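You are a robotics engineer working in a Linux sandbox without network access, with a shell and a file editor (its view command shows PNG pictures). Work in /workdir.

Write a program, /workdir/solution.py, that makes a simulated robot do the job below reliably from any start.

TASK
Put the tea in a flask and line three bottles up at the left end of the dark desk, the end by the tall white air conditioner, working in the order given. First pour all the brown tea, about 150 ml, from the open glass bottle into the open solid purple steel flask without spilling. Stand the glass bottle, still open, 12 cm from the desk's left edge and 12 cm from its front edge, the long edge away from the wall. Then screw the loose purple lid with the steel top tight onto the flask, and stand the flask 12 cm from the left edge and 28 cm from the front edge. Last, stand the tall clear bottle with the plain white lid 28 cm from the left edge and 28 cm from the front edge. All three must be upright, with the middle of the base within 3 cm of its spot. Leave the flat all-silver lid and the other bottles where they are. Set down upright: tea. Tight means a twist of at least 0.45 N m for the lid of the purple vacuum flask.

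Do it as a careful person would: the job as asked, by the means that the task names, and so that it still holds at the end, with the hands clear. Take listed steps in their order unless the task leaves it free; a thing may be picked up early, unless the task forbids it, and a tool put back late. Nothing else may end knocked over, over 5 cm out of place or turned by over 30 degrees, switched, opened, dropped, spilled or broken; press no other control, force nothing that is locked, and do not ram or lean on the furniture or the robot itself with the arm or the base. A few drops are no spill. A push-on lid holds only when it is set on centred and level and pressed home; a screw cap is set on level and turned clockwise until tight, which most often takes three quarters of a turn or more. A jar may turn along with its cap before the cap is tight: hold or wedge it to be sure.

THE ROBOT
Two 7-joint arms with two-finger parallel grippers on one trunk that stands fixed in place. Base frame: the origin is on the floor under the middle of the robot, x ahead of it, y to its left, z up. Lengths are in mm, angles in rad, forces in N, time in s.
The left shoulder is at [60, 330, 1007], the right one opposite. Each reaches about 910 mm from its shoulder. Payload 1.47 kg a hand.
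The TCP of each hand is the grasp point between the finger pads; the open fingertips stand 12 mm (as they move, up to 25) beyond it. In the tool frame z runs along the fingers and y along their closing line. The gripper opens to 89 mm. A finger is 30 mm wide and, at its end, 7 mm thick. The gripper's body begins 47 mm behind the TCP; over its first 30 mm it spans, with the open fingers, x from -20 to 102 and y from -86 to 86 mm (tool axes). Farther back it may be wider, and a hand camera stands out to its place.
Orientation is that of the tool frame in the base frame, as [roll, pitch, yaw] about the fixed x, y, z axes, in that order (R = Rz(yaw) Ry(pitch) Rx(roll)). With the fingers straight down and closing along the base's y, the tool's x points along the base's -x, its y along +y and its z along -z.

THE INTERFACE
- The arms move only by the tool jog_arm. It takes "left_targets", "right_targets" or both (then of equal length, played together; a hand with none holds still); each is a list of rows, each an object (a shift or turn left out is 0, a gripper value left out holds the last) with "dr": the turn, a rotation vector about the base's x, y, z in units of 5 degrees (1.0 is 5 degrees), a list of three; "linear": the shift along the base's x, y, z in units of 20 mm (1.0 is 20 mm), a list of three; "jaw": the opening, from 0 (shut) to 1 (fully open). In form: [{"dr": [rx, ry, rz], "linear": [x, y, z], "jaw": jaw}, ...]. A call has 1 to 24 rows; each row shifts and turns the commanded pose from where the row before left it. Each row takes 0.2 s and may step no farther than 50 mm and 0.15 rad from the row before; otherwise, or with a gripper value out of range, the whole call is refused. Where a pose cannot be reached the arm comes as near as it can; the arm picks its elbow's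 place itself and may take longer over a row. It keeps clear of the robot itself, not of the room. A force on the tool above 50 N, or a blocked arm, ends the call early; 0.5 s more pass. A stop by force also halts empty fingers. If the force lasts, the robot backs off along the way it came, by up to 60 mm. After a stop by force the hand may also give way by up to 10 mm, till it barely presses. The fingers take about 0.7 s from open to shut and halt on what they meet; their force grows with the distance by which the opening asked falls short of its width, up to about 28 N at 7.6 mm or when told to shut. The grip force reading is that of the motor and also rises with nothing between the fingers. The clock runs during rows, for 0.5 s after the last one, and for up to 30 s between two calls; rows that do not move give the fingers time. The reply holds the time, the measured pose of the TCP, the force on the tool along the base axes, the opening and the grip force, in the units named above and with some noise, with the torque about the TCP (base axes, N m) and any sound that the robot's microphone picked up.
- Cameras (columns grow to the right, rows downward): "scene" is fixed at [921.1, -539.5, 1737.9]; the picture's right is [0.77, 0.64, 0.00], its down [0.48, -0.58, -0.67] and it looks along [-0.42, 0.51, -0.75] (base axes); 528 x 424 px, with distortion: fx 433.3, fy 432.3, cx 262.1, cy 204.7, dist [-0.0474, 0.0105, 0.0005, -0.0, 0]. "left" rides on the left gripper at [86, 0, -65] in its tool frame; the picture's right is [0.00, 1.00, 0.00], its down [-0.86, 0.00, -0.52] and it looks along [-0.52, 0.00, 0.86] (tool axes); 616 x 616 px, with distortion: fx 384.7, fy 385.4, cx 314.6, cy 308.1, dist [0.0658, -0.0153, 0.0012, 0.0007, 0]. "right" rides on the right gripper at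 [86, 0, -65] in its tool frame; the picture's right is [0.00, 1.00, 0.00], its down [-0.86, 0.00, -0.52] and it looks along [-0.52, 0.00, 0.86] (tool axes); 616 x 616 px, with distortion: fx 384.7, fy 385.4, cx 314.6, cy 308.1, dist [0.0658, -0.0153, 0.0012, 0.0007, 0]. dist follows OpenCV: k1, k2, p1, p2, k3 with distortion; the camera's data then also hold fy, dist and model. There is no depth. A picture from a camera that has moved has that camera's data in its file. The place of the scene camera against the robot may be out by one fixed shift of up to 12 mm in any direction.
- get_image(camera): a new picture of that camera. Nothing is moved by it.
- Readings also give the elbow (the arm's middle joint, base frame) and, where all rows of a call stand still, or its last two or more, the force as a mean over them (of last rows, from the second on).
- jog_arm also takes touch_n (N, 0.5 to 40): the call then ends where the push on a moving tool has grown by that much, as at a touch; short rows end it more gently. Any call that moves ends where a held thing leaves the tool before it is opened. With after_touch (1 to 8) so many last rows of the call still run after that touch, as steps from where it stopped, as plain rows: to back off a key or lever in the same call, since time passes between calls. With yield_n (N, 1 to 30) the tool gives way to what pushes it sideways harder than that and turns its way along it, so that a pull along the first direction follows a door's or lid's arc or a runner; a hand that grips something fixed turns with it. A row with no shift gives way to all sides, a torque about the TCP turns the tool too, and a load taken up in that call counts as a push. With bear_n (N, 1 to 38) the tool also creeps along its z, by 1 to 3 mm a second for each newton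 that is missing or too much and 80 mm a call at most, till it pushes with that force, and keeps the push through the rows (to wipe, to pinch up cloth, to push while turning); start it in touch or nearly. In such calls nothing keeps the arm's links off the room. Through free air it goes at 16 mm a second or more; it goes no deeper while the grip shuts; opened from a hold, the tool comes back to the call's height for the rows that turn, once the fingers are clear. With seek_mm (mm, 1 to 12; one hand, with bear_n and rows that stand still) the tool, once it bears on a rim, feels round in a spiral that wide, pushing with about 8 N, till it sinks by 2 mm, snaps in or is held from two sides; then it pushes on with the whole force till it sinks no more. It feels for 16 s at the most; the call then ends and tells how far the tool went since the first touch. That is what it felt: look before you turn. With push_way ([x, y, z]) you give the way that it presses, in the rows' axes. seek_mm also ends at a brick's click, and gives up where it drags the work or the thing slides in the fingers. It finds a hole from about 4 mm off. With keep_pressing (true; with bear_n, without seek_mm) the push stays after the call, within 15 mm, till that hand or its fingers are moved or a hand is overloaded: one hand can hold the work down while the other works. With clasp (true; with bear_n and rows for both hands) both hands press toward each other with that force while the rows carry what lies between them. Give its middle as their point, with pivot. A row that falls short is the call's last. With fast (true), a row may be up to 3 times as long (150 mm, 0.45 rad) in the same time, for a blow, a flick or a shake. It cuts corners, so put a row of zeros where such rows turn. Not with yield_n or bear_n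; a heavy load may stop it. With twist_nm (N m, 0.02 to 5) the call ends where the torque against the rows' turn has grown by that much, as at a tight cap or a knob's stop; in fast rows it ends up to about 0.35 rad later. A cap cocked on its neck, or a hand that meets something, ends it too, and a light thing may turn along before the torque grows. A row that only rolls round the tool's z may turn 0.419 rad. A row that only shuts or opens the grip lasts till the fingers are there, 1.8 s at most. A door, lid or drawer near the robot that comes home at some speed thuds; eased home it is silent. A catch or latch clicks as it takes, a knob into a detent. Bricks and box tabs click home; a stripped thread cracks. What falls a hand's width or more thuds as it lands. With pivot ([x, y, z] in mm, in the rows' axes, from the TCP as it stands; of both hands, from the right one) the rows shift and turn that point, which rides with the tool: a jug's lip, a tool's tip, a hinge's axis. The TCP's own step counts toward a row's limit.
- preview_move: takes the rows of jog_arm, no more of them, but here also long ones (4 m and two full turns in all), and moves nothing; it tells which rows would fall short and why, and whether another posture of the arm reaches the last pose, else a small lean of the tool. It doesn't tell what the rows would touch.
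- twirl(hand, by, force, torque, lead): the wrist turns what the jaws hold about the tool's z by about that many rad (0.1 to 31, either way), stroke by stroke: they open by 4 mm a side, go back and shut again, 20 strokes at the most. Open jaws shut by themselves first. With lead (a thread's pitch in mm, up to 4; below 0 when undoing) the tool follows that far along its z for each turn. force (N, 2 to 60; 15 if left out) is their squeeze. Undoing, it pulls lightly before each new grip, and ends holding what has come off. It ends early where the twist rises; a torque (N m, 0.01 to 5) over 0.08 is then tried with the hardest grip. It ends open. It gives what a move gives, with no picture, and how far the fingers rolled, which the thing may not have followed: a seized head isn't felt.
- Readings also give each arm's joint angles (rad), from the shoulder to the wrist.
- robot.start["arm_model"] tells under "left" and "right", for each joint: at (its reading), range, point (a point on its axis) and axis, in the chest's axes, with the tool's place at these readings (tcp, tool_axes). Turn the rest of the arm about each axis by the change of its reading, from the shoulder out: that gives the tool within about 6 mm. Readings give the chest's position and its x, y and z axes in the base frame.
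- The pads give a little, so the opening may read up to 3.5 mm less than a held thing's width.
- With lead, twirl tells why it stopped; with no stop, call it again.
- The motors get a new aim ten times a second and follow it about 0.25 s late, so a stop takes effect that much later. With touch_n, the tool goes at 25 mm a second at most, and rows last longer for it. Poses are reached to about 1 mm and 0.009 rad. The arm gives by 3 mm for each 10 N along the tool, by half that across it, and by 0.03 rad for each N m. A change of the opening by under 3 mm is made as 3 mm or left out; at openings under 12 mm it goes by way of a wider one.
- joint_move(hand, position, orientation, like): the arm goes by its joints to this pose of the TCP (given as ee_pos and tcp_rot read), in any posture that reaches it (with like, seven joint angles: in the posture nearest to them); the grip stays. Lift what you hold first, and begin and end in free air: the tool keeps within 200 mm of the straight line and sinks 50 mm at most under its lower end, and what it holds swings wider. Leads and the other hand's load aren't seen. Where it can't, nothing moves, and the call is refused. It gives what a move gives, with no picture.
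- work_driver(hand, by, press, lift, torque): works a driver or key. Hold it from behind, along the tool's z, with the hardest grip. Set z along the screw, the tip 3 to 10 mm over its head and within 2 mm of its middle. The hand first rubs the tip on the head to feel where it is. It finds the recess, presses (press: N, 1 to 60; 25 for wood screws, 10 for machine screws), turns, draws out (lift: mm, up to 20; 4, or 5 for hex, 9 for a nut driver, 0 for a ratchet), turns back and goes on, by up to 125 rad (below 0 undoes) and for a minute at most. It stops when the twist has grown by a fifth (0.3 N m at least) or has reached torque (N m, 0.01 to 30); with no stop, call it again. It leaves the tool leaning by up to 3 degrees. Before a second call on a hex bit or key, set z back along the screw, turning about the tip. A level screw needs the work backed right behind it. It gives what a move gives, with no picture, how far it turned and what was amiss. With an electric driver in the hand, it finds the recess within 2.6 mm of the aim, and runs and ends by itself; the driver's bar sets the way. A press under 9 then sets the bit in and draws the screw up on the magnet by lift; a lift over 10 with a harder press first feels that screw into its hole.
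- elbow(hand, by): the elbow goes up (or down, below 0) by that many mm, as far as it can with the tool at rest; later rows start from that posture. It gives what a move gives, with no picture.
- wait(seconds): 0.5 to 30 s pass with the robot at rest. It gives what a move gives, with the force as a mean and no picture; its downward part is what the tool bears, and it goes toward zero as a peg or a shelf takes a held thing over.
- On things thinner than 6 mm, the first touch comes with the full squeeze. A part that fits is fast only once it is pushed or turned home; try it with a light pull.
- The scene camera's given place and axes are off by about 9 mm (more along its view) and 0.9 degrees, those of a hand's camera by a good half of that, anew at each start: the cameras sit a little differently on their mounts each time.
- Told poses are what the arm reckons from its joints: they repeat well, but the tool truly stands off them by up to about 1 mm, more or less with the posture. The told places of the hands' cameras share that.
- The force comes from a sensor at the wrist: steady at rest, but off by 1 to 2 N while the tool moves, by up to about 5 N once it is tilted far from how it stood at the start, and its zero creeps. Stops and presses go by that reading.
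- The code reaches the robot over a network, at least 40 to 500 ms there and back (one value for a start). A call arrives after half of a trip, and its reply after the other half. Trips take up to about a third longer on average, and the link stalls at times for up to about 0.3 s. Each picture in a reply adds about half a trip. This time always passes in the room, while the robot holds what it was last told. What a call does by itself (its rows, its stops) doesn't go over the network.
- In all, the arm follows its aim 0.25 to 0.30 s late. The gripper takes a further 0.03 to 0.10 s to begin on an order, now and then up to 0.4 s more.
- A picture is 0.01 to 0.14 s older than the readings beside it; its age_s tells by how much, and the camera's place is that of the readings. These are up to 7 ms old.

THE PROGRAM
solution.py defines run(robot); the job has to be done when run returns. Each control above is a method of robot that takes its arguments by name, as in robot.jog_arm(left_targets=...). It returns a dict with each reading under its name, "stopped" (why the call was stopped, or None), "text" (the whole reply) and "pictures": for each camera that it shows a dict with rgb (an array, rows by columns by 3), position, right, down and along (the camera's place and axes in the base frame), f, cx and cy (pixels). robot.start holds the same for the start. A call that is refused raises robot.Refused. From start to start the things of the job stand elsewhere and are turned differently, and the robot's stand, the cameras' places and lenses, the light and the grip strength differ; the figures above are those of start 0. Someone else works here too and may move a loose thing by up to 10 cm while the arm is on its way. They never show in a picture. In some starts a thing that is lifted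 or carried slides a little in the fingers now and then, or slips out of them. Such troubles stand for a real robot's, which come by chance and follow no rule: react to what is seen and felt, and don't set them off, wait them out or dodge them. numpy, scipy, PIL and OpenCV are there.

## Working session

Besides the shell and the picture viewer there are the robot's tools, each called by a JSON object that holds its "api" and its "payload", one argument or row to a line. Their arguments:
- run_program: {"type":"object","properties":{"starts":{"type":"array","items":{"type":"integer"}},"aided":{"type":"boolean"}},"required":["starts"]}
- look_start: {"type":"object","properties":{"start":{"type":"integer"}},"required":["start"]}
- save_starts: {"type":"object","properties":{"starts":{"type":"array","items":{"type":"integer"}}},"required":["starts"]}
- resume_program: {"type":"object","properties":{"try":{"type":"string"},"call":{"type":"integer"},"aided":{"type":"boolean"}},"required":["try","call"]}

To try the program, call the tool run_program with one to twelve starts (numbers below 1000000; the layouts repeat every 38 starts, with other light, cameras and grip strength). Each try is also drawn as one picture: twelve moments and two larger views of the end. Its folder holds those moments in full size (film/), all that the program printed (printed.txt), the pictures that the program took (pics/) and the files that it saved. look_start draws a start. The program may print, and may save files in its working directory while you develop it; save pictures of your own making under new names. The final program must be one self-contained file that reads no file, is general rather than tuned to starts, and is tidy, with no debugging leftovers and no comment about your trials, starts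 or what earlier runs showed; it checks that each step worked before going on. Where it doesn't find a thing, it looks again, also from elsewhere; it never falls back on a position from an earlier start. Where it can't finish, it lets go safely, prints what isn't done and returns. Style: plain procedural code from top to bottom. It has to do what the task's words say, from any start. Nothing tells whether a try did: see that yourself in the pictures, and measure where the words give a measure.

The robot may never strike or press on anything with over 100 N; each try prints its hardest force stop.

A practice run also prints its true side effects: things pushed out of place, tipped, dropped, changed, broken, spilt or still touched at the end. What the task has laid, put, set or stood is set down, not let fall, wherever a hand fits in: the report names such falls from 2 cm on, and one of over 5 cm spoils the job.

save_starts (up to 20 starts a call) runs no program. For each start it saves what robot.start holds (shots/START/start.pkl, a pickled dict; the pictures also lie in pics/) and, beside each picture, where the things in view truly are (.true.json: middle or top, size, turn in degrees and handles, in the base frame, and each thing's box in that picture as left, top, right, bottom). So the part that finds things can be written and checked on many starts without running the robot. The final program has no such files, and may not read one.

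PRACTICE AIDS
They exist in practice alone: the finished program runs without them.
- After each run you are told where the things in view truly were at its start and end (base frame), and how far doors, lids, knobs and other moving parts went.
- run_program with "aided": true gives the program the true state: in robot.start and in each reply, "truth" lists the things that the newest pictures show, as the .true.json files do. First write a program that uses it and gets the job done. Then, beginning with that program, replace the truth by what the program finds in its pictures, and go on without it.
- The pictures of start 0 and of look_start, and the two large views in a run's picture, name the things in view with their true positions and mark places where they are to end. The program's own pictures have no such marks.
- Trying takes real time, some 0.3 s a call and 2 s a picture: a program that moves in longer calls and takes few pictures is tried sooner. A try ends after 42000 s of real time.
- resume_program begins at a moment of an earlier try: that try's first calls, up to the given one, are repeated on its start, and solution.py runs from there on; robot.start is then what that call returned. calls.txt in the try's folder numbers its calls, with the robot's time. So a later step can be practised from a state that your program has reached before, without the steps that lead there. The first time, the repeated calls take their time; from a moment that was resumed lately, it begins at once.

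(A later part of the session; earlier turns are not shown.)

{"api": "run_program", "payload": {
  "starts": [0,2,3,4,6,19],
  "aided": true
}}

```text
start 0: the program ran to its end; ended at 202 s after 119 calls; force stops 1, the hardest at 56 N; side effects: none; picture: runs/007_start0/film.png
truly, at the start (base frame, mm): yellow glass tea bottle middle [654.0, -338.0, 956.0], turned 101.0 degrees; purple vacuum flask middle [603.0, -128.0, 977.0], turned 20.0 degrees; desk top [746.0, -400.0, 875.0], turned -90.0 degrees; clear bottle with the white lid middle [800.0, -150.0, 976.0], turned -90.0 degrees
truly, at the end (base frame, mm): yellow glass tea bottle middle [513.0, 180.0, 956.0], turned 160.0 degrees; purple vacuum flask middle [672.0, 181.0, 977.0], turned 28.0 degrees; desk top [746.0, -400.0, 875.0], turned -90.0 degrees; clear bottle with the white lid middle [674.0, 20.0, 976.0], turned -66.0 degrees; lid of the clear bottle with the white lid middle [676.0, 16.0, 1053.0], turned -66.0 degrees; loop of the white bottle middle [694.0, -25.0, 1040.0]; catch button of the pink jug middle [945.0, 0.0, 1034.0], slid to -0.0 (shut 0.0, open 3.0); stiff carrying ring of the black bottle middle [971.0, 180.0, 1060.0], turned to -14.5 degrees (shut -14.0, open 90.0); lid of the purple vacuum flask middle [470.0, -180.0, 893.0], turned -90.0 degrees; spout cap of the black bottle middle [1010.0, 180.0, 1107.0], turned -90.0 degrees; tether of the spout cap middle [1004.0, 157.0, 1097.0]; lid of the big smoke-black sports bottle middle [1010.0, 180.0, 1085.0], turned -90.0 degrees; stiff handle of the pink jug middle [958.0, 0.0, 995.0], turned to -30.9 degrees (shut -30.0, open 90.0); flip cover of the pink jug middle [999.0, 0.0, 1069.0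], turned to 0.2 degrees (shut 0.0, open 125.0); lid of the pink straw jug middle [999.0, 0.0, 979.0], turned -90.0 degrees; big smoke-black sports bottle middle [1010.0, 180.0, 978.0], turned -90.0 degrees
truly, parts that move: catch button of the pink jug slides from 0 (shut) to 3 (open) mm: -0 at the start, -0 to -0 on the way, -0 at the end; stiff handle of the pink jug turns from -30 (shut) to 90 (open) degrees: -30.9 at the start, -30.9 to -30.9 on the way, -30.9 at the end; flip cover of the pink jug turns from 0 (shut) to 125 (open) degrees: 0.2 at the start, 0.2 to 0.2 on the way, 0.2 at the end; stiff carrying ring of the black bottle turns from -14 (shut) to 90 (open) degrees: -14.5 at the start, -14.5 to -14.5 on the way, -14.5 at the end
 got
      moved flask [672. 181. 977.] tilt 1 yaw 28.0 in R  in L [-60.5  -1.1  71.9]
wait l t 170.3 p [670.6, 182.4, 1070.9] q [-0.03  0.22  0.11  1.68  0.72  0.96 -1.35] F [-0.3, 0.0, -3.3] T [-0.05, -0.12, 0.0] w 67.9 27.7
grip l t 171.7 p [670.9, 182.6, 1071.1] q [-0.03  0.22  0.11  1.68  0.72  0.95 -1.35] F [0.0, 0.0, -0.2] T [-0.06, -0.09, -0.02] w 88.5 0.1
 l t 173.9 p [645.8, 229.4, 1200.9] q [-0.11  0.15  0.06  1.41  0.66  1.29 -1.22] F [0.1, -0.1, 0.1] T [-0.04, -0.06, -0.04] w 88.5 0.2
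plan right room 50 choice [0.68 1.1 ] q [ 0.74  0.28 -0.79  1.51  1.12  0.8  -1.18] ok 84 1.3s
J  r t 177.8 p [741.1, -197.5, 1205.2] q [ 0.7   0.27 -0.74  1.5   1.09  0.79 -1.17] F [-0.1, 0.3, 0.9] T [-0.07, 0.06, -0.03] w 88.9 0.0
clear r t 180.4 p [744.3, -195.2, 1009.9] q [ 0.52  0.45 -0.56  1.94  2.35  1.04 -2.41] F [0.1, 0.0, 0.3] T [-0.02, 0.03, 0.01] w 88.9 0.1
clear r t 181.8 p [744.8, -194.0, 960.3] q [ 0.49  0.55 -0.53  1.94  2.42  1.13 -2.48] F [0.1, 0.2, 0.0] T [0.0, 0.0, -0.02] w 88.9 0.1
clear r t 185.5 p [795.1, -153.8, 959.3] q [ 0.5   0.7  -0.49  1.7   2.47  1.02 -2.41] F [0.1, 0.1, 0.2] T [-0.02, 0.02, 0.0] w 88.9 0.0
grip r t 187.7 p [795.3, -153.8, 959.6] q [ 0.5   0.7  -0.49  1.7   2.47  1.02 -2.42] F [0.7, 0.4, 0.2] T [0.11, -0.13, 0.0] w 75.9 27.9
 r t 188.9 p [794.6, -153.9, 974.8] q [ 0.51  0.67 -0.5   1.7   2.46  0.98 -2.4 ] F [0.2, 0.1, -4.6] T [-0.01, 0.02, 0.0] w 75.9 28.1
      moved clear [ 800. -149.  991.] tilt 1 yaw -90.0 in R [16.6 -0.4  6.4] in L 
 r t 192.7 p [670.6, 14.2, 975.2] q [ 0.66  0.53 -0.41  1.88  2.25  1.15 -2.42] F [0.6, 0.0, -4.4] T [-0.05, 0.04, 0.08] w 75.9 27.7
      moved clear [673.  20. 992.] tilt 1 yaw -66.0 in R [17.1 -0.7  5.4] in L 
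set r t 195.8 p [670.9, 14.0, 959.6] q [ 0.65  0.57 -0.4   1.88  2.27  1.17 -2.46] F [0.6, 0.5, -2.3] T [0.01, -0.04, -0.01] w 75.9 28.0 stopped in row 12 (right hand): the force on the tool changed by as much as was asked; the commanded pose now lies on the row's line, as far along as the tool got
      moved clear [674.  20. 976.] tilt 0 yaw -66.0 in R [16.7  0.   6. ] in L 
wait r t 197.1 p [670.9, 14.0, 959.6] q [ 0.65  0.57 -0.4   1.88  2.27  1.16 -2.46] F [0.1, 0.6, -3.4] T [-0.03, 0.01, -0.02] w 75.9 28.1
grip r t 198.2 p [670.9, 14.0, 959.9] q [ 0.65  0.57 -0.4   1.88  2.27  1.16 -2.45] F [0.2, 0.1, 0.4] T [-0.04, 0.03, 0.01] w 88.9 0.0
 r t 201.3 p [637.9, -47.8, 1205.1] q [ 0.72  0.1  -0.47  1.64  1.02  0.88 -1.29] F [0.3, -0.2, 0.1] T [0.0, 0.02, 0.04] w 88.9 0.0

start 2: the program crashed; ended at 92 s after 44 calls; force stops 0; side effects: none; picture: runs/007_start2/film.png
truly, at the start (base frame, mm): yellow glass tea bottle middle [607.0, -324.0, 956.0], turned 20.0 degrees; purple vacuum flask middle [560.0, -95.0, 977.0], turned -132.0 degrees; desk top [696.0, -350.0, 875.0], turned -90.0 degrees; clear bottle with the white lid middle [750.0, -100.0, 976.0], turned -90.0 degrees; lid of the purple vacuum flask middle [420.0, -130.0, 893.0], turned -90.0 degrees
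truly, at the end (base frame, mm): yellow glass tea bottle middle [464.0, 230.0, 956.0], turned 84.0 degrees; purple vacuum flask middle [560.0, -95.0, 977.0], turned -132.0 degrees; desk top [696.0, -350.0, 875.0], turned -90.0 degrees; clear bottle with the white lid middle [750.0, -100.0, 976.0], turned -90.0 degrees; lid of the purple vacuum flask middle [420.0, -130.0, 893.0], turned -90.0 degrees; lid of the clear bottle with the white lid middle [750.0, -105.0, 1053.0], turned -90.0 degrees; loop of the white bottle middle [750.0, -149.0, 1040.0]; lid of the green water bottle middle [640.0, -439.0, 1077.0], turned -82.0 degrees; green water bottle middle [639.0, -434.0, 981.0], turned -82.0 degrees; lid of the yellow glass tea bottle middle [450.0, -450.0, 886.0], turned -90.0 degrees
truly, parts that move: catch button of the pink jug slides from 0 (shut) to 3 (open) mm: -0 at the start, -0 to -0 on the way, -0 at the end; stiff handle of the pink jug turns from -30 (shut) to 90 (open) degrees: -30.9 at the start, -30.9 to -30.9 on the way, -30.9 at the end
jar [ 468.  232. 1156.] tilt 1 yaw 84.0 in R [-24.5   0.7  11.9] in L 
 r t 74.3 p [457.6, 227.3, 985.7] q [ 0.66  0.41  0.5   1.92 -2.09  0.87  2.28] F [-0.2, 1.2, -4.2] T [0.06, -0.17, -0.15] w 77.6 22.0
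      moved jar [462. 229. 959.] tilt 1 yaw 84.0 in R [-24.6   0.4  11.3] in L 
wait r t 75.8 p [457.8, 227.0, 985.7] q [ 0.66  0.41  0.5   1.92 -2.09  0.87  2.28] F [0.1, 1.1, -4.1] T [0.06, -0.14, -0.12] w 77.6 22.0
set r t 77.6 p [457.9, 227.2, 983.4] q [ 0.66  0.41  0.5   1.92 -2.1   0.88  2.28] F [0.5, 1.3, -1.3] T [0.02, -0.12, -0.13] w 77.6 21.9 stopped in row 5 (right hand): the force on the tool changed by as much as was asked; the commanded pose now lies on the row's line, as far along as the tool got
      moved jar [463. 229. 956.] tilt 1 yaw 84.0 in R [-25.1   0.6  12.2] in L 
wait r t 79.1 p [457.9, 227.3, 983.4] q [ 0.66  0.41  0.5   1.92 -2.1   0.88  2.28] F [0.7, 1.4, -1.4] T [0.05, -0.13, -0.1] w 77.6 21.8
grip r t 80.4 p [457.9, 227.3, 983.4] q [ 0.66  0.41  0.5   1.92 -2.1   0.88  2.28] F [0.1, 1.2, -0.9] T [0.05, -0.12, -0.14] w 88.8 0.1
 r t 83.9 p [391.4, 197.8, 1204.4] q [ 0.6   0.08  0.59  1.58 -0.7   0.96  1.  ] F [0.0, 0.4, -0.6] T [0.01, -0.08, -0.04] w 88.8 0.1
plan right room 62 choice [ 2.6  -0.21] q [ 1.35 -0.17 -0.73  1.48 -0.11  1.79 -2.  ] ok 139 0.9s
J  r t 89.9 p [420.1, -129.7, 1205.0] q [ 1.28 -0.16 -0.68  1.48 -0.1   1.79 -2.01] F [0.0, 0.0, -0.2] T [0.0, 0.0, 0.0] w 88.8 0.1
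plan left room 21 choice [-0.49] q [ 0.74 -0.21  0.02  2.03 -0.56  0.43  0.68] ok 40 0.8s
Traceback (most recent call last):
  File "solution.py", line 200, in run
    swing('left',*flaskway(ya)[0],q);pic('left','hover')
    ~~~~~^^^^^^^^^^^^^^^^^^^^^^^^^^^
  File "solution.py", line 117, in swing
    return note(S['robot'].joint_move(hand=h,position=p.tolist(),orientation=Rotation.from_matrix(R).as_euler('xyz').tolist(),like=like.tolist()),h,'J '+tag)
                ~~~~~~~~~~~~~~~~~~~~~^^^^^^^^^^^^^^^^^^^^^^^^^^^^^^^^^^^^^^^^^^^^^^^^^^^^^^^^^^^^^^^^^^^^^^^^^^^^^^^^^^^^^^^^^^^^^^^^^^^^^^^^^^^^
Refused: it found no way there; nothing moved

start 3: the program crashed; ended at 82 s after 44 calls; force stops 0; side effects: none; picture: runs/007_start3/film.png
truly, at the start (base frame, mm): yellow glass tea bottle middle [572.0, -285.0, 956.0], turned 144.0 degrees; purple vacuum flask middle [557.0, -151.0, 977.0], turned -7.0 degrees; desk top [696.0, -400.0, 875.0], turned -90.0 degrees; clear bottle with the white lid middle [750.0, -150.0, 976.0], turned -90.0 degrees; lid of the purple vacuum flask middle [420.0, -180.0, 893.0], turned -90.0 degrees
truly, at the end (base frame, mm): yellow glass tea bottle middle [462.0, 182.0, 956.0], turned 143.0 degrees; purple vacuum flask middle [557.0, -151.0, 977.0], turned -7.0 degrees; clear bottle with the white lid middle [750.0, -150.0, 976.0], turned -90.0 degrees; lid of the purple vacuum flask middle [420.0, -180.0, 893.0], turned -90.0 degrees; lid of the clear bottle with the white lid middle [750.0, -155.0, 1053.0], turned -90.0 degrees; loop of the white bottle middle [750.0, -199.0, 1040.0]; lid of the green water bottle middle [640.0, -489.0, 1077.0], turned -82.0 degrees; green water bottle middle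 [639.0, -484.0, 981.0], turned -82.0 degrees; lid of the yellow glass tea bottle middle [450.0, -500.0, 886.0], turned -90.0 degrees
truly, parts that move: catch button of the pink jug slides from 0 (shut) to 3 (open) mm: -0 at the start, -0 to -0 on the way, -0 at the end; stiff handle of the pink jug turns from -30 (shut) to 90 (open) degrees: -30.9 at the start, -30.9 to -30.9 on the way, -30.9 at the end; flip cover of the pink jug turns from 0 (shut) to 125 (open) degrees: 0.2 at the start, 0.2 to 0.2 on the way, 0.2 at the end
7.  185. 1167.] tilt 0 yaw 142.0 in R [-12.9  -0.6  11.5] in L 
 r t 64.4 p [457.2, 174.9, 984.8] q [ 1.09  0.46  0.02  2.2   0.55 -0.89 -0.25] F [-0.1, -0.4, -2.7] T [-0.03, 0.06, 0.0] w 76.3 27.5
      moved jar [462. 181. 969.] tilt 0 yaw 143.0 in R [-13.4  -1.7  11.3] in L 
wait r t 65.6 p [457.1, 174.9, 985.0] q [ 1.09  0.46  0.02  2.2   0.55 -0.89 -0.25] F [-0.2, 0.0, -2.7] T [-0.04, 0.05, -0.05] w 76.3 27.5
set r t 68.2 p [456.7, 175.7, 971.5] q [ 1.08  0.5   0.02  2.2   0.53 -0.92 -0.23] F [0.3, 0.2, -0.5] T [-0.05, -0.02, -0.01] w 76.3 27.5 stopped in row 10 (right hand): the force on the tool changed by as much as was asked; the commanded pose now lies on the row's line, as far along as the tool got
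      moved jar [462. 181. 956.] tilt 0 yaw 143.0 in R [-13.1  -0.8  11.1] in L 
wait r t 69.5 p [456.6, 175.7, 971.5] q [ 1.08  0.5   0.02  2.2   0.53 -0.92 -0.23] F [0.1, 0.0, 0.0] T [-0.06, -0.05, -0.01] w 76.3 27.7
grip r t 70.5 p [456.6, 175.7, 971.6] q [ 1.08  0.5   0.02  2.2   0.54 -0.91 -0.24] F [0.1, 0.0, 0.3] T [-0.03, 0.06, 0.0] w 88.8 0.0
 r t 74.5 p [403.6, 132.2, 1204.6] q [ 0.97  0.35  0.18  0.99  2.69 -1.08 -2.62] F [-0.1, -0.2, 0.3] T [0.0, 0.03, -0.01] w 88.8 0.1
plan right room 64 choice [-0.65  2.45] q [-0.6  -0.3   0.77  1.55  0.21  1.81  0.84] ok 147 1.3s
J  r t 81.1 p [420.8, -181.2, 1204.4] q [-0.53 -0.28  0.72  1.55  0.19  1.8   0.87] F [-0.1, -0.2, 0.0] T [0.02, -0.01, -0.01] w 88.8 0.1
plan left room 21 choice [-0.49] q [ 0.16 -0.1   0.66  1.89 -0.54  0.46  0.74] ok 60 0.7s
Traceback (most recent call last):
  File "solution.py", line 200, in run
    swing('left',*flaskway(ya)[0],q);pic('left','hover')
    ~~~~~^^^^^^^^^^^^^^^^^^^^^^^^^^^
  File "solution.py", line 117, in swing
    return note(S['robot'].joint_move(hand=h,position=p.tolist(),orientation=Rotation.from_matrix(R).as_euler('xyz').tolist(),like=like.tolist()),h,'J '+tag)
                ~~~~~~~~~~~~~~~~~~~~~^^^^^^^^^^^^^^^^^^^^^^^^^^^^^^^^^^^^^^^^^^^^^^^^^^^^^^^^^^^^^^^^^^^^^^^^^^^^^^^^^^^^^^^^^^^^^^^^^^^^^^^^^^^^
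Refused: it found no way there; nothing moved

start 4: the program ran to its end; ended at 257 s after 119 calls; force stops 1, the hardest at 62 N; side effects: tea glass tipped; spilled 110 ml or g; something was spilt; picture: runs/007_start4/film.png
truly, at the start (base frame, mm): yellow glass tea bottle middle [599.0, -317.0, 956.0], turned -156.0 degrees; purple vacuum flask middle [549.0, -127.0, 977.0], turned -14.0 degrees; desk top [696.0, -350.0, 875.0], turned -90.0 degrees; clear bottle with the white lid middle [750.0, -100.0, 976.0], turned -90.0 degrees; lid of the purple vacuum flask middle [420.0, -130.0, 893.0], turned -90.0 degrees
truly, at the end (base frame, mm): yellow glass tea bottle middle [719.0, -333.0, 914.0], turned 66.0 degrees; purple vacuum flask middle [623.0, 227.0, 977.0], turned -58.0 degrees; desk top [696.0, -350.0, 875.0], turned -90.0 degrees; clear bottle with the white lid middle [624.0, 71.0, 976.0], turned -71.0 degrees; lid of the clear bottle with the white lid middle [626.0, 67.0, 1053.0], turned -71.0 degrees; loop of the white bottle middle [640.0, 25.0, 1040.0]; stiff carrying ring of the black bottle middle [921.0, 230.0, 1060.0], turned to -14.5 degrees (shut -14.0, open 90.0); spout cap of the black bottle middle [960.0, 230.0, 1107.0], turned -90.0 degrees; tether of the spout cap middle [954.0, 207.0, 1097.0]; lid of the big smoke-black sports bottle middle [960.0, 230.0, 1085.0], turned -90.0 degrees; lid of the purple vacuum flask middle [418.0, -132.0, 893.0], turned -90.0 degrees; catch button of the pink jug middle [895.0, 50.0, 1034.0], slid to -0.0 (shut 0.0, open 3.0); stiff handle of the pink jug middle [908.0, 50.0, 995.0], turned to -30.9 degrees (shut -30.0, open 90.0); flip cover of the pink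 jug middle [949.0, 50.0, 1069.0], turned to 0.2 degrees (shut 0.0, open 125.0); big smoke-black sports bottle middle [960.0, 230.0, 978.0], turned -90.0 degrees; lid of the pink straw jug middle [949.0, 50.0, 979.0], turned -90.0 degrees
truly, parts that move: catch button of the pink jug slides from 0 (shut) to 3 (open) mm: -0 at the start, -0 to -0 on the way, -0 at the end; stiff handle of the pink jug turns from -30 (shut) to 90 (open) degrees: -30.9 at the start, -30.9 to -30.9 on the way, -30.9 at the end; flip cover of the pink jug turns from 0 (shut) to 125 (open) degrees: 0.2 at the start, 0.2 to 0.2 on the way, 0.2 at the end; stiff carrying ring of the black bottle turns from -14 (shut) to 90 (open) degrees: -14.5 at the start, -14.5 to -14.5 on the way, -14.5 at the end
ng as the tool got
      moved flask [624. 228. 977.] tilt 1 yaw -57.0 in R  in L [-58.5  -0.1  73.1]
wait l t 221.0 p [621.8, 232.1, 1070.5] q [ 0.27  0.05 -0.32  1.87  0.8   1.02 -1.49] F [-0.7, -0.3, 0.3] T [0.03, -0.08, 0.06] w 67.3 26.2
grip l t 222.1 p [621.8, 232.1, 1070.5] q [ 0.27  0.05 -0.32  1.87  0.8   1.02 -1.49] F [-0.6, 0.0, 0.3] T [0.03, -0.05, 0.05] w 88.7 0.0
 l t 224.2 p [596.6, 279.3, 1201.1] q [ 0.2  -0.01 -0.37  1.59  0.69  1.35 -1.33] F [-0.2, -0.1, 0.3] T [0.04, -0.02, 0.03] w 88.7 0.1
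plan right room 49 choice [-0.26  0.05] q [-0.45  0.43  1.33  1.52 -1.41  1.18  1.38] ok 74 1.6s
J  r t 231.8 p [676.2, -80.4, 1205.0] q [-0.42  0.38  1.25  1.52 -1.36  1.14  1.38] F [1.5, -4.3, 1.1] T [0.37, 0.23, 0.5] w 88.7 0.0
clear r t 235.0 p [682.4, -82.3, 1009.9] q [-0.17  0.55  0.92  2.   -2.27  1.34  2.27] F [1.8, -5.5, 1.9] T [0.1, 0.27, 0.75] w 88.7 0.0
clear r t 236.3 p [681.9, -80.8, 960.5] q [-0.12  0.66  0.87  2.   -2.34  1.43  2.33] F [1.8, -5.0, 1.8] T [0.1, 0.27, 0.69] w 88.7 0.0
clear r t 240.7 p [743.3, -98.1, 959.2] q [-0.12  0.76  0.8   1.81 -2.42  1.32  2.28] F [1.9, -5.5, 1.6] T [0.09, 0.22, 0.75] w 88.7 0.1
grip r t 242.6 p [743.4, -98.4, 959.1] q [-0.12  0.76  0.8   1.81 -2.42  1.32  2.28] F [2.0, -5.2, 1.7] T [0.05, 0.18, 0.73] w 76.3 26.9
 r t 243.9 p [744.3, -98.4, 974.6] q [-0.13  0.73  0.81  1.81 -2.39  1.29  2.25] F [1.7, -5.0, -3.0] T [0.1, 0.26, 0.68] w 76.3 27.7
      moved clear [751. -99. 992.] tilt 0 yaw -90.0 in R [17.7 -1.1  5.6] in L 
 r t 247.9 p [617.1, 69.8, 975.2] q [ 0.02  0.68  0.95  1.98 -2.43  1.34  2.29] F [2.0, -5.6, -2.5] T [0.02, 0.34, 0.87] w 76.3 27.4
      moved clear [624.  71. 992.] tilt 0 yaw -71.0 in R [17.1 -0.8  6.1] in L 
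set r t 250.7 p [617.1, 70.2, 959.0] q [ 0.04  0.72  0.92  1.98 -2.46  1.38  2.31] F [2.4, -5.2, -1.3] T [0.0, 0.38, 0.84] w 76.3 26.6 stopped in row 11 (right hand): the force on the tool changed by as much as was asked; the commanded pose now lies on the row's line, as far along as the tool got
      moved clear [624.  71. 976.] tilt 0 yaw -71.0 in R [17.3 -0.5  6.1] in L 
wait r t 251.9 p [617.0, 70.2, 959.0] q [ 0.04  0.72  0.92  1.98 -2.46  1.38  2.31] F [2.4, -5.4, -2.0] T [0.01, 0.39, 0.84] w 76.3 27.2
grip r t 253.1 p [617.1, 70.3, 959.3] q [ 0.04  0.72  0.92  1.98 -2.46  1.38  2.31] F [2.2, -5.4, 2.0] T [0.02, 0.3, 0.85] w 88.7 0.1
 r t 256.1 p [546.9, 66.3, 1204.6] q [-0.47  0.24  1.51  1.69 -1.23  1.03  1.37] F [1.8, -4.2, 1.8] T [0.32, 0.35, 0.57] w 88.7 0.0

start 6: the program ran to its end; ended at 231 s after 118 calls; force stops 0; side effects: none; picture: runs/007_start6/film.png
truly, at the start (base frame, mm): yellow glass tea bottle middle [582.0, -237.0, 956.0], turned 5.0 degrees; purple vacuum flask middle [550.0, -40.0, 977.0], turned -90.0 degrees; desk top [696.0, -300.0, 875.0], turned -90.0 degrees; clear bottle with the white lid middle [750.0, -50.0, 976.0], turned -90.0 degrees; lid of the purple vacuum flask middle [420.0, -80.0, 893.0], turned -90.0 degrees
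truly, at the end (base frame, mm): yellow glass tea bottle middle [462.0, 279.0, 956.0], turned 67.0 degrees; purple vacuum flask middle [622.0, 281.0, 977.0], turned -93.0 degrees; desk top [696.0, -300.0, 875.0], turned -90.0 degrees; clear bottle with the white lid middle [624.0, 120.0, 976.0], turned -66.0 degrees; lid of the clear bottle with the white lid middle [625.0, 116.0, 1053.0], turned -66.0 degrees; loop of the white bottle middle [644.0, 76.0, 1040.0]; stiff carrying ring of the black bottle middle [921.0, 280.0, 1060.0], turned to -14.5 degrees (shut -14.0, open 90.0); spout cap of the black bottle middle [960.0, 280.0, 1107.0], turned -90.0 degrees; lid of the purple vacuum flask middle [419.0, -80.0, 893.0], turned -90.0 degrees; tether of the spout cap middle [954.0, 257.0, 1097.0]; lid of the big smoke-black sports bottle middle [960.0, 280.0, 1085.0], turned -90.0 degrees; catch button of the pink jug middle [895.0, 100.0, 1034.0], slid to -0.0 (shut 0.0, open 3.0); stiff handle of the pink jug middle [908.0, 100.0, 995.0], turned to -30.9 degrees (shut -30.0, open 90.0); flip cover of the pink jug middle [949.0, 100.0, 1069.0], turned to 0.2 degrees (shut 0.0, open 125.0); lid of the pink straw jug middle [949.0, 100.0, 979.0], turned -90.0 degrees; big smoke-black sports bottle middle [960.0, 280.0, 978.0], turned -90.0 degrees
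truly, parts that move: catch button of the pink jug slides from 0 (shut) to 3 (open) mm: -0 at the start, -0 to -0 on the way, -0 at the end; stiff handle of the pink jug turns from -30 (shut) to 90 (open) degrees: -30.9 at the start, -30.9 to -30.9 on the way, -30.9 at the end; flip cover of the pink jug turns from 0 (shut) to 125 (open) degrees: 0.2 at the start, 0.2 to 0.2 on the way, 0.2 at the end; stiff carrying ring of the black bottle turns from -14 (shut) to 90 (open) degrees: -14.5 at the start, -14.5 to -14.5 on the way, -14.5 at the end
lask [623. 281. 977.] tilt 0 yaw -93.0 in R  in L [-60.2  -0.4  72. ]
wait l t 199.4 p [621.6, 282.7, 1070.8] q [ 0.14  0.07 -0.29  1.84  0.8   1.1  -1.56] F [0.0, -0.1, -3.3] T [-0.02, 0.01, 0.0] w 67.1 22.0
grip l t 200.4 p [621.6, 282.7, 1071.0] q [ 0.14  0.07 -0.29  1.84  0.8   1.1  -1.56] F [0.2, 0.0, -0.2] T [-0.02, 0.01, -0.02] w 88.9 0.1
 l t 202.4 p [596.1, 329.0, 1200.0] q [ 0.06  0.04 -0.35  1.53  0.72  1.45 -1.42] F [0.5, 0.3, -0.5] T [-0.07, 0.03, -0.04] w 88.9 0.2
plan right room 49 choice [-0.25  0.18] q [ 0.01  0.36  0.83  1.39 -1.25  1.12  1.36] ok 78 1.4s
J  r t 208.9 p [676.8, -30.8, 1205.4] q [ 0.    0.37  0.85  1.38 -1.26  1.13  1.36] F [-0.3, -2.6, 0.9] T [0.16, -0.03, 0.34] w 88.9 0.1
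clear r t 211.1 p [680.2, -31.5, 1010.2] q [ 0.17  0.53  0.63  1.87 -2.15  1.29  2.29] F [-0.5, -3.6, 0.8] T [-0.03, -0.06, 0.55] w 88.9 0.0
clear r t 212.3 p [681.3, -32.8, 960.1] q [ 0.2   0.63  0.59  1.87 -2.21  1.35  2.37] F [-0.4, -3.6, 1.3] T [0.0, 0.02, 0.55] w 88.9 0.0
clear r t 215.6 p [745.0, -48.7, 959.2] q [ 0.18  0.73  0.54  1.68 -2.27  1.23  2.3 ] F [-0.7, -3.3, 1.0] T [-0.01, -0.04, 0.5] w 88.9 0.1
grip r t 217.3 p [744.6, -48.3, 959.3] q [ 0.18  0.73  0.54  1.68 -2.27  1.23  2.3 ] F [-0.4, -3.4, 0.8] T [-0.09, -0.13, 0.54] w 76.3 21.8
 r t 218.5 p [744.1, -48.6, 974.7] q [ 0.17  0.7   0.55  1.68 -2.25  1.22  2.29] F [-0.2, -3.5, -3.8] T [-0.02, -0.04, 0.52] w 76.3 22.0
      moved clear [749. -50. 991.] tilt 0 yaw -90.0 in R [16.5  0.1  4.3] in L 
 r t 222.3 p [616.4, 119.3, 975.1] q [ 0.28  0.61  0.67  1.87 -2.42  1.15  2.38] F [0.1, -4.6, -4.6] T [-0.04, -0.14, 0.66] w 76.3 22.0
      moved clear [622. 120. 992.] tilt 1 yaw -65.0 in R [17.2  0.2  4.8] in L 
set r t 225.2 p [617.9, 119.7, 959.2] q [ 0.29  0.65  0.65  1.87 -2.44  1.17  2.39] F [-0.1, -4.3, -3.0] T [-0.07, -0.13, 0.61] w 76.3 22.1 stopped in row 12 (right hand): the force on the tool changed by as much as was asked; the commanded pose now lies on the row's line, as far along as the tool got
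      moved clear [624. 120. 976.] tilt 0 yaw -66.0 in R [17.1  0.9  5.2] in L 
wait r t 226.3 p [617.7, 119.7, 959.2] q [ 0.29  0.65  0.65  1.87 -2.44  1.17  2.39] F [0.1, -4.3, -4.1] T [-0.06, -0.1, 0.6] w 76.3 21.6
grip r t 227.3 p [617.8, 119.8, 959.7] q [ 0.29  0.65  0.65  1.87 -2.44  1.17  2.39] F [0.2, -4.5, -0.1] T [-0.04, -0.17, 0.64] w 88.9 0.2
 r t 230.4 p [547.9, 106.8, 1205.0] q [ 0.09  0.13  0.84  1.65 -1.05  0.79  1.24] F [0.6, -3.3, 0.2] T [0.18, -0.04, 0.4] w 88.9 0.0

start 19: the program crashed; ended at 94 s after 46 calls; force stops 0; side effects: none; picture: runs/007_start19/film.png
truly, at the start (base frame, mm): yellow glass tea bottle middle [529.0, -242.0, 956.0], turned 152.0 degrees; purple vacuum flask middle [486.0, -136.0, 977.0], turned -2.0 degrees; desk top [646.0, -350.0, 875.0], turned -90.0 degrees; clear bottle with the white lid middle [700.0, -100.0, 976.0], turned -90.0 degrees; lid of the purple vacuum flask middle [370.0, -130.0, 893.0], turned -90.0 degrees
truly, at the end (base frame, mm): yellow glass tea bottle middle [416.0, 232.0, 956.0], turned 145.0 degrees; purple vacuum flask middle [486.0, -136.0, 977.0], turned -2.0 degrees; desk top [646.0, -350.0, 875.0], turned -90.0 degrees; clear bottle with the white lid middle [700.0, -100.0, 976.0], turned -90.0 degrees; lid of the purple vacuum flask middle [370.0, -130.0, 893.0], turned -90.0 degrees; lid of the clear bottle with the white lid middle [700.0, -105.0, 1053.0], turned -90.0 degrees; loop of the white bottle middle [700.0, -149.0, 1040.0]; lid of the green water bottle middle [590.0, -439.0, 1077.0], turned -82.0 degrees; green water bottle middle [589.0, -434.0, 981.0], turned -82.0 degrees; lid of the yellow glass tea bottle middle [400.0, -450.0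, 886.0], turned -90.0 degrees
truly, parts that move: catch button of the pink jug slides from 0 (shut) to 3 (open) mm: -0 at the start, -0 to -0 on the way, -0 at the end; stiff handle of the pink jug turns from -30 (shut) to 90 (open) degrees: -30.9 at the start, -30.9 to -30.9 on the way, -30.9 at the end; flip cover of the pink jug turns from 0 (shut) to 125 (open) degrees: 0.2 at the start, 0.2 to 0.2 on the way, 0.2 at the end
 tilt 0 yaw 144.0 in R [-11.   -0.3   9.9] in L 
set r t 76.6 p [409.9, 227.9, 989.8] q [ 2.26  1.33 -1.67  2.07 -0.85 -0.41  2.11] F [-0.5, 0.3, -2.7] T [-0.04, 0.02, -0.08] w 77.6 27.5
      moved jar [416. 231. 976.] tilt 0 yaw 144.0 in R [-11.6   0.4  10.1] in L 
set r t 79.8 p [409.7, 228.1, 969.8] q [ 2.26  1.33 -1.59  2.12 -0.65 -0.4   1.93] F [-0.7, 0.1, 0.2] T [-0.15, -0.02, -0.09] w 77.6 27.7 stopped in row 13 (right hand): the force on the tool changed by as much as was asked; the commanded pose now lies on the row's line, as far along as the tool got
      moved jar [416. 231. 956.] tilt 0 yaw 144.0 in R [-11.6   0.7  10.2] in L 
wait r t 81.0 p [409.7, 228.0, 969.8] q [ 2.26  1.33 -1.59  2.12 -0.65 -0.4   1.93] F [-0.7, 0.4, 0.3] T [-0.13, -0.04, -0.1] w 77.6 27.2
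grip r t 82.0 p [409.7, 228.0, 969.9] q [ 2.26  1.33 -1.59  2.12 -0.65 -0.4   1.93] F [-0.5, 0.5, 0.5] T [-0.06, 0.03, -0.1] w 88.9 0.1
 r t 87.2 p [345.7, 191.3, 1196.6] q [ 1.34  0.69 -0.15  0.47  2.71 -1.34 -2.44] F [0.3, 0.3, -0.1] T [-0.03, 0.02, -0.02] w 88.9 0.2 right hand out of reach, approached as far as the arm can: row 12 (row 12: the arm is stretched; short by 8.0 mm and 0.017 rad)
SHORT 8.424526883740171
plan right room 69 choice [2.18 0.71] q [ 1.85 -0.51 -0.84  1.6  -0.39  1.88 -1.22] ok 141 0.9s
J  r t 93.0 p [369.6, -129.9, 1204.7] q [ 1.78 -0.47 -0.81  1.6  -0.35  1.86 -1.25] F [0.3, 0.3, 0.1] T [-0.03, 0.05, -0.01] w 88.9 0.0
plan left room 19 choice [-1.06] q [ 0.72 -0.29  0.04  2.1   0.62  0.46 -0.73] ok 8 0.6s
Traceback (most recent call last):
  File "solution.py", line 200, in run
    swing('left',*flaskway(ya)[0],q);pic('left','hover')
    ~~~~~^^^^^^^^^^^^^^^^^^^^^^^^^^^
  File "solution.py", line 117, in swing
    return note(S['robot'].joint_move(hand=h,position=p.tolist(),orientation=Rotation.from_matrix(R).as_euler('xyz').tolist(),like=like.tolist()),h,'J '+tag)
                ~~~~~~~~~~~~~~~~~~~~~^^^^^^^^^^^^^^^^^^^^^^^^^^^^^^^^^^^^^^^^^^^^^^^^^^^^^^^^^^^^^^^^^^^^^^^^^^^^^^^^^^^^^^^^^^^^^^^^^^^^^^^^^^^^
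Refused: it found no way there; nothing moved
```

```bash
cd /workdir; f(){ sed -E 's/ q \[[^]]*\]//; s/stopped in row [0-9]+ \((left|right) hand\)://; s/; the commanded pose.*//; s/in L $//' runs/$1/printed.txt | cut -c1-190; }; echo START4; f 007_start4 | head -24; echo START0; f 007_start0 | sed -n '/^plan left/,/^plan left room.*choice \[[^ ]* .*\] q/p' | head -48
```

```text
START4
 l t 2.3 p [329.8, 329.6, 1350.1] F [0.2, 0.3, 0.2] T [-0.04, 0.02, 0.01] w 88.7 0.1
plan right room 41 choice [-0.78 -0.18  0.43] ok 55 9.7s
J  r t 12.7 p [544.0, -262.8, 1204.8] F [0.9, -2.6, 0.8] T [0.31, 0.14, 0.16] w 88.7 0.0
jar r t 15.2 p [550.9, -265.6, 1035.3] F [-0.1, -8.5, 24.3] T [2.82, -0.2, 0.32] w 88.7 0.1
SHORT 15.608919350228637
jar r t 16.6 p [555.7, -264.4, 1028.6] F [0.7, -4.1, 0.6] T [0.21, 0.09, 0.38] w 88.7 0.1  the force on the tool passed its limit at 62 N (the readings are from after the stop)
jar r t 18.2 p [556.9, -267.6, 1029.3] F [0.9, -4.2, 1.1] T [0.26, 0.13, 0.37] w 88.7 0.0  the force on the tool changed by as much as was asked
grip r t 19.9 p [556.6, -266.3, 1029.3] F [1.3, -4.0, 0.8] T [0.23, 0.12, 0.32] w 0.0 21.6
wait r t 21.1 p [556.6, -266.3, 1029.3] F [1.1, -4.0, 0.8] T [0.23, 0.12, 0.34] w 0.0 21.5
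 r t 23.8 p [593.5, -313.3, 984.7] F [1.0, -3.8, 0.9] T [0.22, 0.12, 0.32] w 0.0 21.9
      moved jar [ 709. -356.  915.] tilt 90 yaw -115.0 in R [-39.2 -50.8 126.1] 
wait r t 25.1 p [593.3, -312.8, 985.1] F [1.0, -3.7, 0.9] T [0.22, 0.12, 0.3] w 0.0 21.6
      moved jar [ 719. -333.  914.] tilt 90 yaw 66.0 in R [-43.  -73.9 118.1] 
 r t 27.8 p [523.2, -231.6, 1037.7] F [2.1, -5.4, 1.7] T [0.25, 0.3, 0.73] w 0.0 21.1
 r t 31.2 p [527.7, -209.2, 1097.3] F [1.7, -5.2, 2.0] T [0.19, 0.28, 0.62] w 0.0 21.8
wait r t 32.5 p [527.7, -209.5, 1097.3] F [1.7, -5.0, 1.8] T [0.18, 0.25, 0.61] w 0.0 21.4
pour 1.4 r t 35.7 p [527.5, -203.6, 1111.5] F [1.8, -5.1, 1.5] T [0.12, 0.19, 0.61] w 0.0 21.9
wait r t 37.4 p [527.5, -203.7, 1111.4] F [1.9, -5.0, 1.3] T [0.11, 0.17, 0.59] w 0.0 21.4
pour 1.6 r t 40.1 p [529.7, -200.4, 1124.8] F [1.6, -5.1, 1.8] T [0.09, 0.22, 0.62] w 0.0 21.7
wait r t 41.7 p [529.7, -200.5, 1124.9] F [1.6, -5.1, 1.7] T [0.09, 0.2, 0.63] w 0.0 22.4
pour 1.8 r t 44.4 p [529.6, -191.5, 1137.8] F [1.3, -5.2, 1.7] T [0.04, 0.2, 0.65] w 0.0 21.8
wait r t 46.1 p [529.7, -191.6, 1137.8] F [1.5, -5.2, 1.5] T [0.04, 0.19, 0.65] w 0.0 21.9
pour 2.0 r t 48.9 p [532.4, -182.3, 1148.3] F [1.8, -5.1, 2.5] T [0.04, 0.26, 0.62] w 0.0 21.9
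wait r t 50.6 p [532.4, -182.2, 1147.9] F [1.6, -5.1, 1.6] T [0.0, 0.17, 0.63] w 0.0 21.5
START0
plan left room 19 choice [-0.78] ok 64 0.7s
J  l t 88.3 p [548.6, -74.8, 1204.6] F [0.0, 0.1, -0.4] T [-0.09, -0.11, -0.04] w 88.9 0.0
flask l t 90.7 p [552.1, -79.1, 997.1] F [-0.4, -0.2, 0.1] T [-0.07, -0.13, 0.0] w 88.9 0.1
flask l t 92.1 p [553.8, -77.0, 943.8] F [0.0, -0.6, 0.0] T [-0.08, -0.13, 0.03] w 88.9 0.1
flask l t 95.0 p [581.7, -108.9, 945.7] F [0.3, -0.1, -0.5] T [-0.12, -0.17, -0.05] w 88.9 0.1 the left forearm leant on something, up to 24 N  the arm was blocked
grip l t 97.2 p [580.9, -109.8, 945.8] F [0.4, 0.2, -0.3] T [-0.02, -0.14, -0.02] w 64.0 27.3 the left forearm leant on something, up to 11 N
 l t 98.7 p [599.7, -123.0, 959.0] F [0.1, -0.3, -4.0] T [-0.03, -0.09, -0.02] w 64.0 28.2 the left forearm leant on something, up to 10 N
      moved flask [ 623. -142.  990.] tilt 1 yaw 21.0 in R  in L [33.9 -2.7 26.6]
 l t 100.7 p [561.4, -136.8, 960.4] F [0.2, -0.1, -4.2] T [-0.06, -0.1, -0.06] w 64.0 27.6
      moved flask [ 584. -156.  992.] tilt 0 yaw 20.0 in R  in L [34.3 -2.2 26.4]
set l t 103.4 p [561.4, -137.4, 945.8] F [0.6, -0.3, -2.5] T [-0.04, -0.15, -0.05] w 64.0 27.5  the force on the tool changed by as much as was asked
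      moved flask [ 584. -156.  977.] tilt 0 yaw 20.0 in R  in L [33.9 -2.7 26. ]
wait l t 104.7 p [561.3, -137.4, 945.9] F [0.5, -0.1, -3.5] T [-0.04, -0.11, -0.04] w 64.0 27.1
lid r t 107.1 p [470.2, -180.0, 1025.8] F [0.5, 0.2, 0.5] T [-0.02, 0.06, 0.0] w 88.9 0.1
lid r t 108.8 p [480.1, -177.0, 997.5] F [-3.7, -2.3, 38.8] T [1.15, -3.34, 0.06] w 88.9 0.0
SHORT 34.16518695982799
lid r t 110.4 p [481.7, -176.3, 997.8] F [-0.9, -0.4, 3.7] T [0.14, -0.31, 0.05] w 88.9 0.0  the force on the tool changed by as much as was asked
      moved flask [ 587. -157.  977.] tilt 0 yaw 20.0 in R [101.1   8.8  40. ] in L [34.1 -2.7 28.4]
grip r t 112.6 p [481.9, -176.3, 998.2] F [-0.6, 0.4, 3.9] T [0.06, -0.33, 0.03] w 0.0 23.2
 r t 114.9 p [489.0, -174.1, 990.7] F [-1.0, 0.2, 1.9] T [0.0, -0.16, 0.02] w 0.0 0.0  the force on the tool passed its limit at 56 N (the readings are from after the stop)
      moved flask [ 588. -159.  977.] tilt 0 yaw 19.0 in R [92.2 10.6 40.1] in L [33.8 -2.4 30.6]
 r t 119.7 p [531.9, -169.3, 1124.0] F [-0.1, -0.2, 0.1] T [0.03, -0.01, 0.0] w 0.0 0.1  the held thing left the tool
      moved flask [ 606. -177.  977.] tilt 0 yaw 31.0 in R  in L [38.  -2.5 56. ]
wait r t 121.5 p [531.6, -169.0, 1123.9] F [0.1, 0.1, 0.1] T [-0.01, 0.01, 0.0] w 0.0 0.0
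seat r t 127.0 p [560.6, -161.6, 1085.2] F [0.1, 0.0, 0.2] T [0.0, 0.0, 0.0] w 0.0 0.1
seat r t 129.0 p [565.3, -160.8, 1081.7] F [-0.6, -0.1, 1.3] T [-0.01, 0.05, -0.01] w 0.0 0.1  the force on the tool changed by as much as was asked
      moved flask [ 608. -177.  977.] tilt 1 yaw 31.0 in R [-39.   21.3 105.2] in L [38.2 -4.  57.4]
wait r t 130.3 p [564.7, -160.7, 1081.1] F [-1.2, 0.2, 2.5] T [-0.05, 0.01, -0.02] w 0.0 0.0
bear r t 132.0 p [564.0, -160.3, 1080.1] F [-3.3, 0.1, 9.2] T [-0.13, -0.01, -0.03] w 0.0 1.8
twirl r t 134.2 p [562.9, -161.1, 1080.9] F [-0.3, 0.1, 1.0] T [-0.05, 0.0, 0.0] w 0.0 0.1 fingers rolled: 0.0 strokes: 0 stopped: the jaws are shut, and hold nothing
[-0.12, -0.17, -0.04]
grip r t 136.0 p [563.5, -160.7, 1080.4] F [0.1, -0.1, 0.1] T [0.01, 0.01, -0.01] w 88.9 0.0
      moved flask [ 606. -182.  977.] tilt 0 yaw 18.0 in R [-43.3  17.8 103.7] in L [38.4  1.1 59.4]
 r t 137.1 p [562.8, -160.7, 1130.0] F [0.2, 0.3, -0.5] T [-0.05, 0.02, -0.01] w 88.9 0.0
 r t 139.9 p [399.9, -329.9, 1250.1] F [0.3, 0.1, 0.2] T [-0.01, 0.05, 0.0] w 88.9 0.0
grip l t 141.6 p [562.0, -136.8, 944.9] F [0.1, 0.0, -0.6] T [-0.14, -0.18, -0.06] w 88.9 0.1
 l t 144.9 p [530.0, -103.9, 1205.2] F [0.3, 0.3, -0.3] T [-0.11, -0.09, -0.09] w 88.9 0.1
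plan left room 57 choice [-1.25 -1.08] ok 301 0.8s
J  l t 149.1 p [588.1, -129.0, 1201.5] F [0.0, -0.4, -0.2] T [-0.03, -0.09, -0.03] w 88.9 0.0
flask l t 150.7 p [588.7, -129.3, 1160.3] F [0.1, -0.4, -0.4] T [-0.04, -0.09, -0.03] w 88.9 0.1
flask l t 152.2 p [591.3, -134.5, 1123.7] F [0.4, 0.3, -0.3] T [-0.1, -0.05, -0.08] w 88.9 0.0
flask l t 156.0 p [604.5, -179.9, 1070.7] F [0.2, -0.4, -0.6] T [-0.05, -0.09, -0.03] w 88.9 0.0
grip l t 157.9 p [604.5, -179.9, 1070.5] F [-0.4, 0.2, -0.4] T [-0.09, -0.12, -0.03] w 67.9 27.8
 l t 159.2 p [605.9, -179.0, 1086.6] F [0.1, -0.2, -3.8] T [-0.04, -0.08, -0.04] w 67.9 27.4
      moved flask [ 608. -181.  993.] tilt 0 yaw 18.0 in R  in L [-59.7  -1.3  72.1]
 l t 165.2 p [667.8, 169.2, 1086.7] F [-0.1, 0.0, -3.8] T [-0.04, -0.1, -0.01] w 67.9 27.7
      moved flask [669. 167. 993.] tilt 1 yaw 28.0 in R  in L [-60.   -0.5  72. ]
 l t 166.2 p [671.0, 183.6, 1086.6] F [0.4, 0.0, -3.7] T [-0.02, -0.05, -0.05] w 67.9 27.8
```

```bash
cd /workdir; f(){ sed -E 's/ q \[[^]]*\]//; s/stopped in row [0-9]+ \((left|right) hand\)://; s/; the commanded pose.*//; s/in L $//' runs/$1/printed.txt | cut -c1-150; }; echo START2; f 007_start2 | grep -E "moved|REPLAN|grip" | head -20; echo START6; f 007_start6 | grep -E -A1 "^lid|twirl|seat|bear|REPLAN" | head -24
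```

```text
START2
grip r t 23.0 p [601.7, -319.4, 970.4] F [0.8, 2.9, 1.9] T [-0.3, -0.04, -0.28] w 77.6 22.9
      moved jar [ 607. -324.  970.] tilt 1 yaw 19.0 in R [-12.1   0.1  10.6] 
      moved jar [ 541. -201. 1022.] tilt 0 yaw 54.0 in R [-12.5  -0.1  10.8] 
      moved jar [ 541. -201. 1024.] tilt 0 yaw 54.0 in R [-10.6  -0.1  10.3] 
      moved jar [ 541. -196. 1091.] tilt 69 yaw 27.0 in R [-19.2   0.1  11.1] 
      moved jar [ 541. -194. 1107.] tilt 80 yaw 9.0 in R [-19.   -0.5  11.5] 
      moved jar [ 543. -188. 1126.] tilt 91 yaw -13.0 in R [-18.8   0.2  11.4] 
      moved jar [ 544. -181. 1142.] tilt 103 yaw -35.0 in R [-18.7  -0.6  11.8] 
      moved jar [ 546. -169. 1156.] tilt 115 yaw -50.0 in R [-18.7  -0.6  11.6] 
      moved jar [ 548. -156. 1169.] tilt 126 yaw -60.0 in R [-19.4  -0.5  12.3] 
      moved jar [ 538. -212. 1043.] tilt 35 yaw 49.0 in R [-19.3  -0.3  11.1] 
      moved jar [ 468.  232. 1156.] tilt 1 yaw 84.0 in R [-24.5   0.7  11.9] 
      moved jar [462. 229. 959.] tilt 1 yaw 84.0 in R [-24.6   0.4  11.3] 
      moved jar [463. 229. 956.] tilt 1 yaw 84.0 in R [-25.1   0.6  12.2] 
grip r t 80.4 p [457.9, 227.3, 983.4] F [0.1, 1.2, -0.9] T [0.05, -0.12, -0.14] w 88.8 0.1
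Refused: it found no way there; nothing moved
START6
lid r t 99.4 p [419.9, -80.0, 1025.0] F [-0.2, 0.0, 0.3] T [0.0, -0.03, -0.02] w 88.9 0.1
lid r t 100.7 p [421.0, -79.8, 967.1] F [-0.1, 0.4, 4.4] T [0.09, -0.21, -0.01] w 90.0 1.1
lid r t 102.0 p [422.5, -79.1, 965.8] F [-0.8, -0.8, 1.8] T [0.01, -0.04, -0.03] w 89.5 0.2  the force on the tool changed by as much as was asked (ha
grip r t 103.6 p [422.2, -79.3, 965.4] F [-0.4, 0.1, 0.0] T [-0.02, -0.07, -0.01] w 0.0 16.3
--
seat r t 117.8 p [524.2, -56.0, 1056.8] F [-0.2, 0.2, -0.2] T [-0.04, -0.03, -0.01] w 0.0 16.2
seat r t 118.6 p [524.6, -56.3, 1055.7] F [0.2, -0.1, 1.2] T [-0.04, -0.01, -0.02] w 0.0 16.0
wait r t 119.8 p [524.4, -56.2, 1055.8] F [0.0, -0.6, 1.7] T [-0.02, -0.06, -0.01] w 0.0 15.8
bear r t 121.4 p [525.0, -56.2, 1053.6] F [-0.5, -0.7, 7.3] T [0.13, 0.03, 0.01] w 0.0 16.5
      moved flask [525. -55. 979.] tilt 1 yaw -89.0 in R [ 0.6 -1.3 74.6] in L [36.2 -0.3  4.1]
twirl r t 163.1 p [521.5, -55.4, 1062.1] F [-0.5, 0.0, -0.2] T [-0.02, -0.07, -0.01] w 0.0 17.8 fingers rolled: 3.491 strokes: 2 stopped: the grip shu
      moved flask [520. -50. 978.] tilt 2 yaw -109.0 in R [ 2.9  5.1 84.1] in L [31.5 -0.  -2.7]
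```

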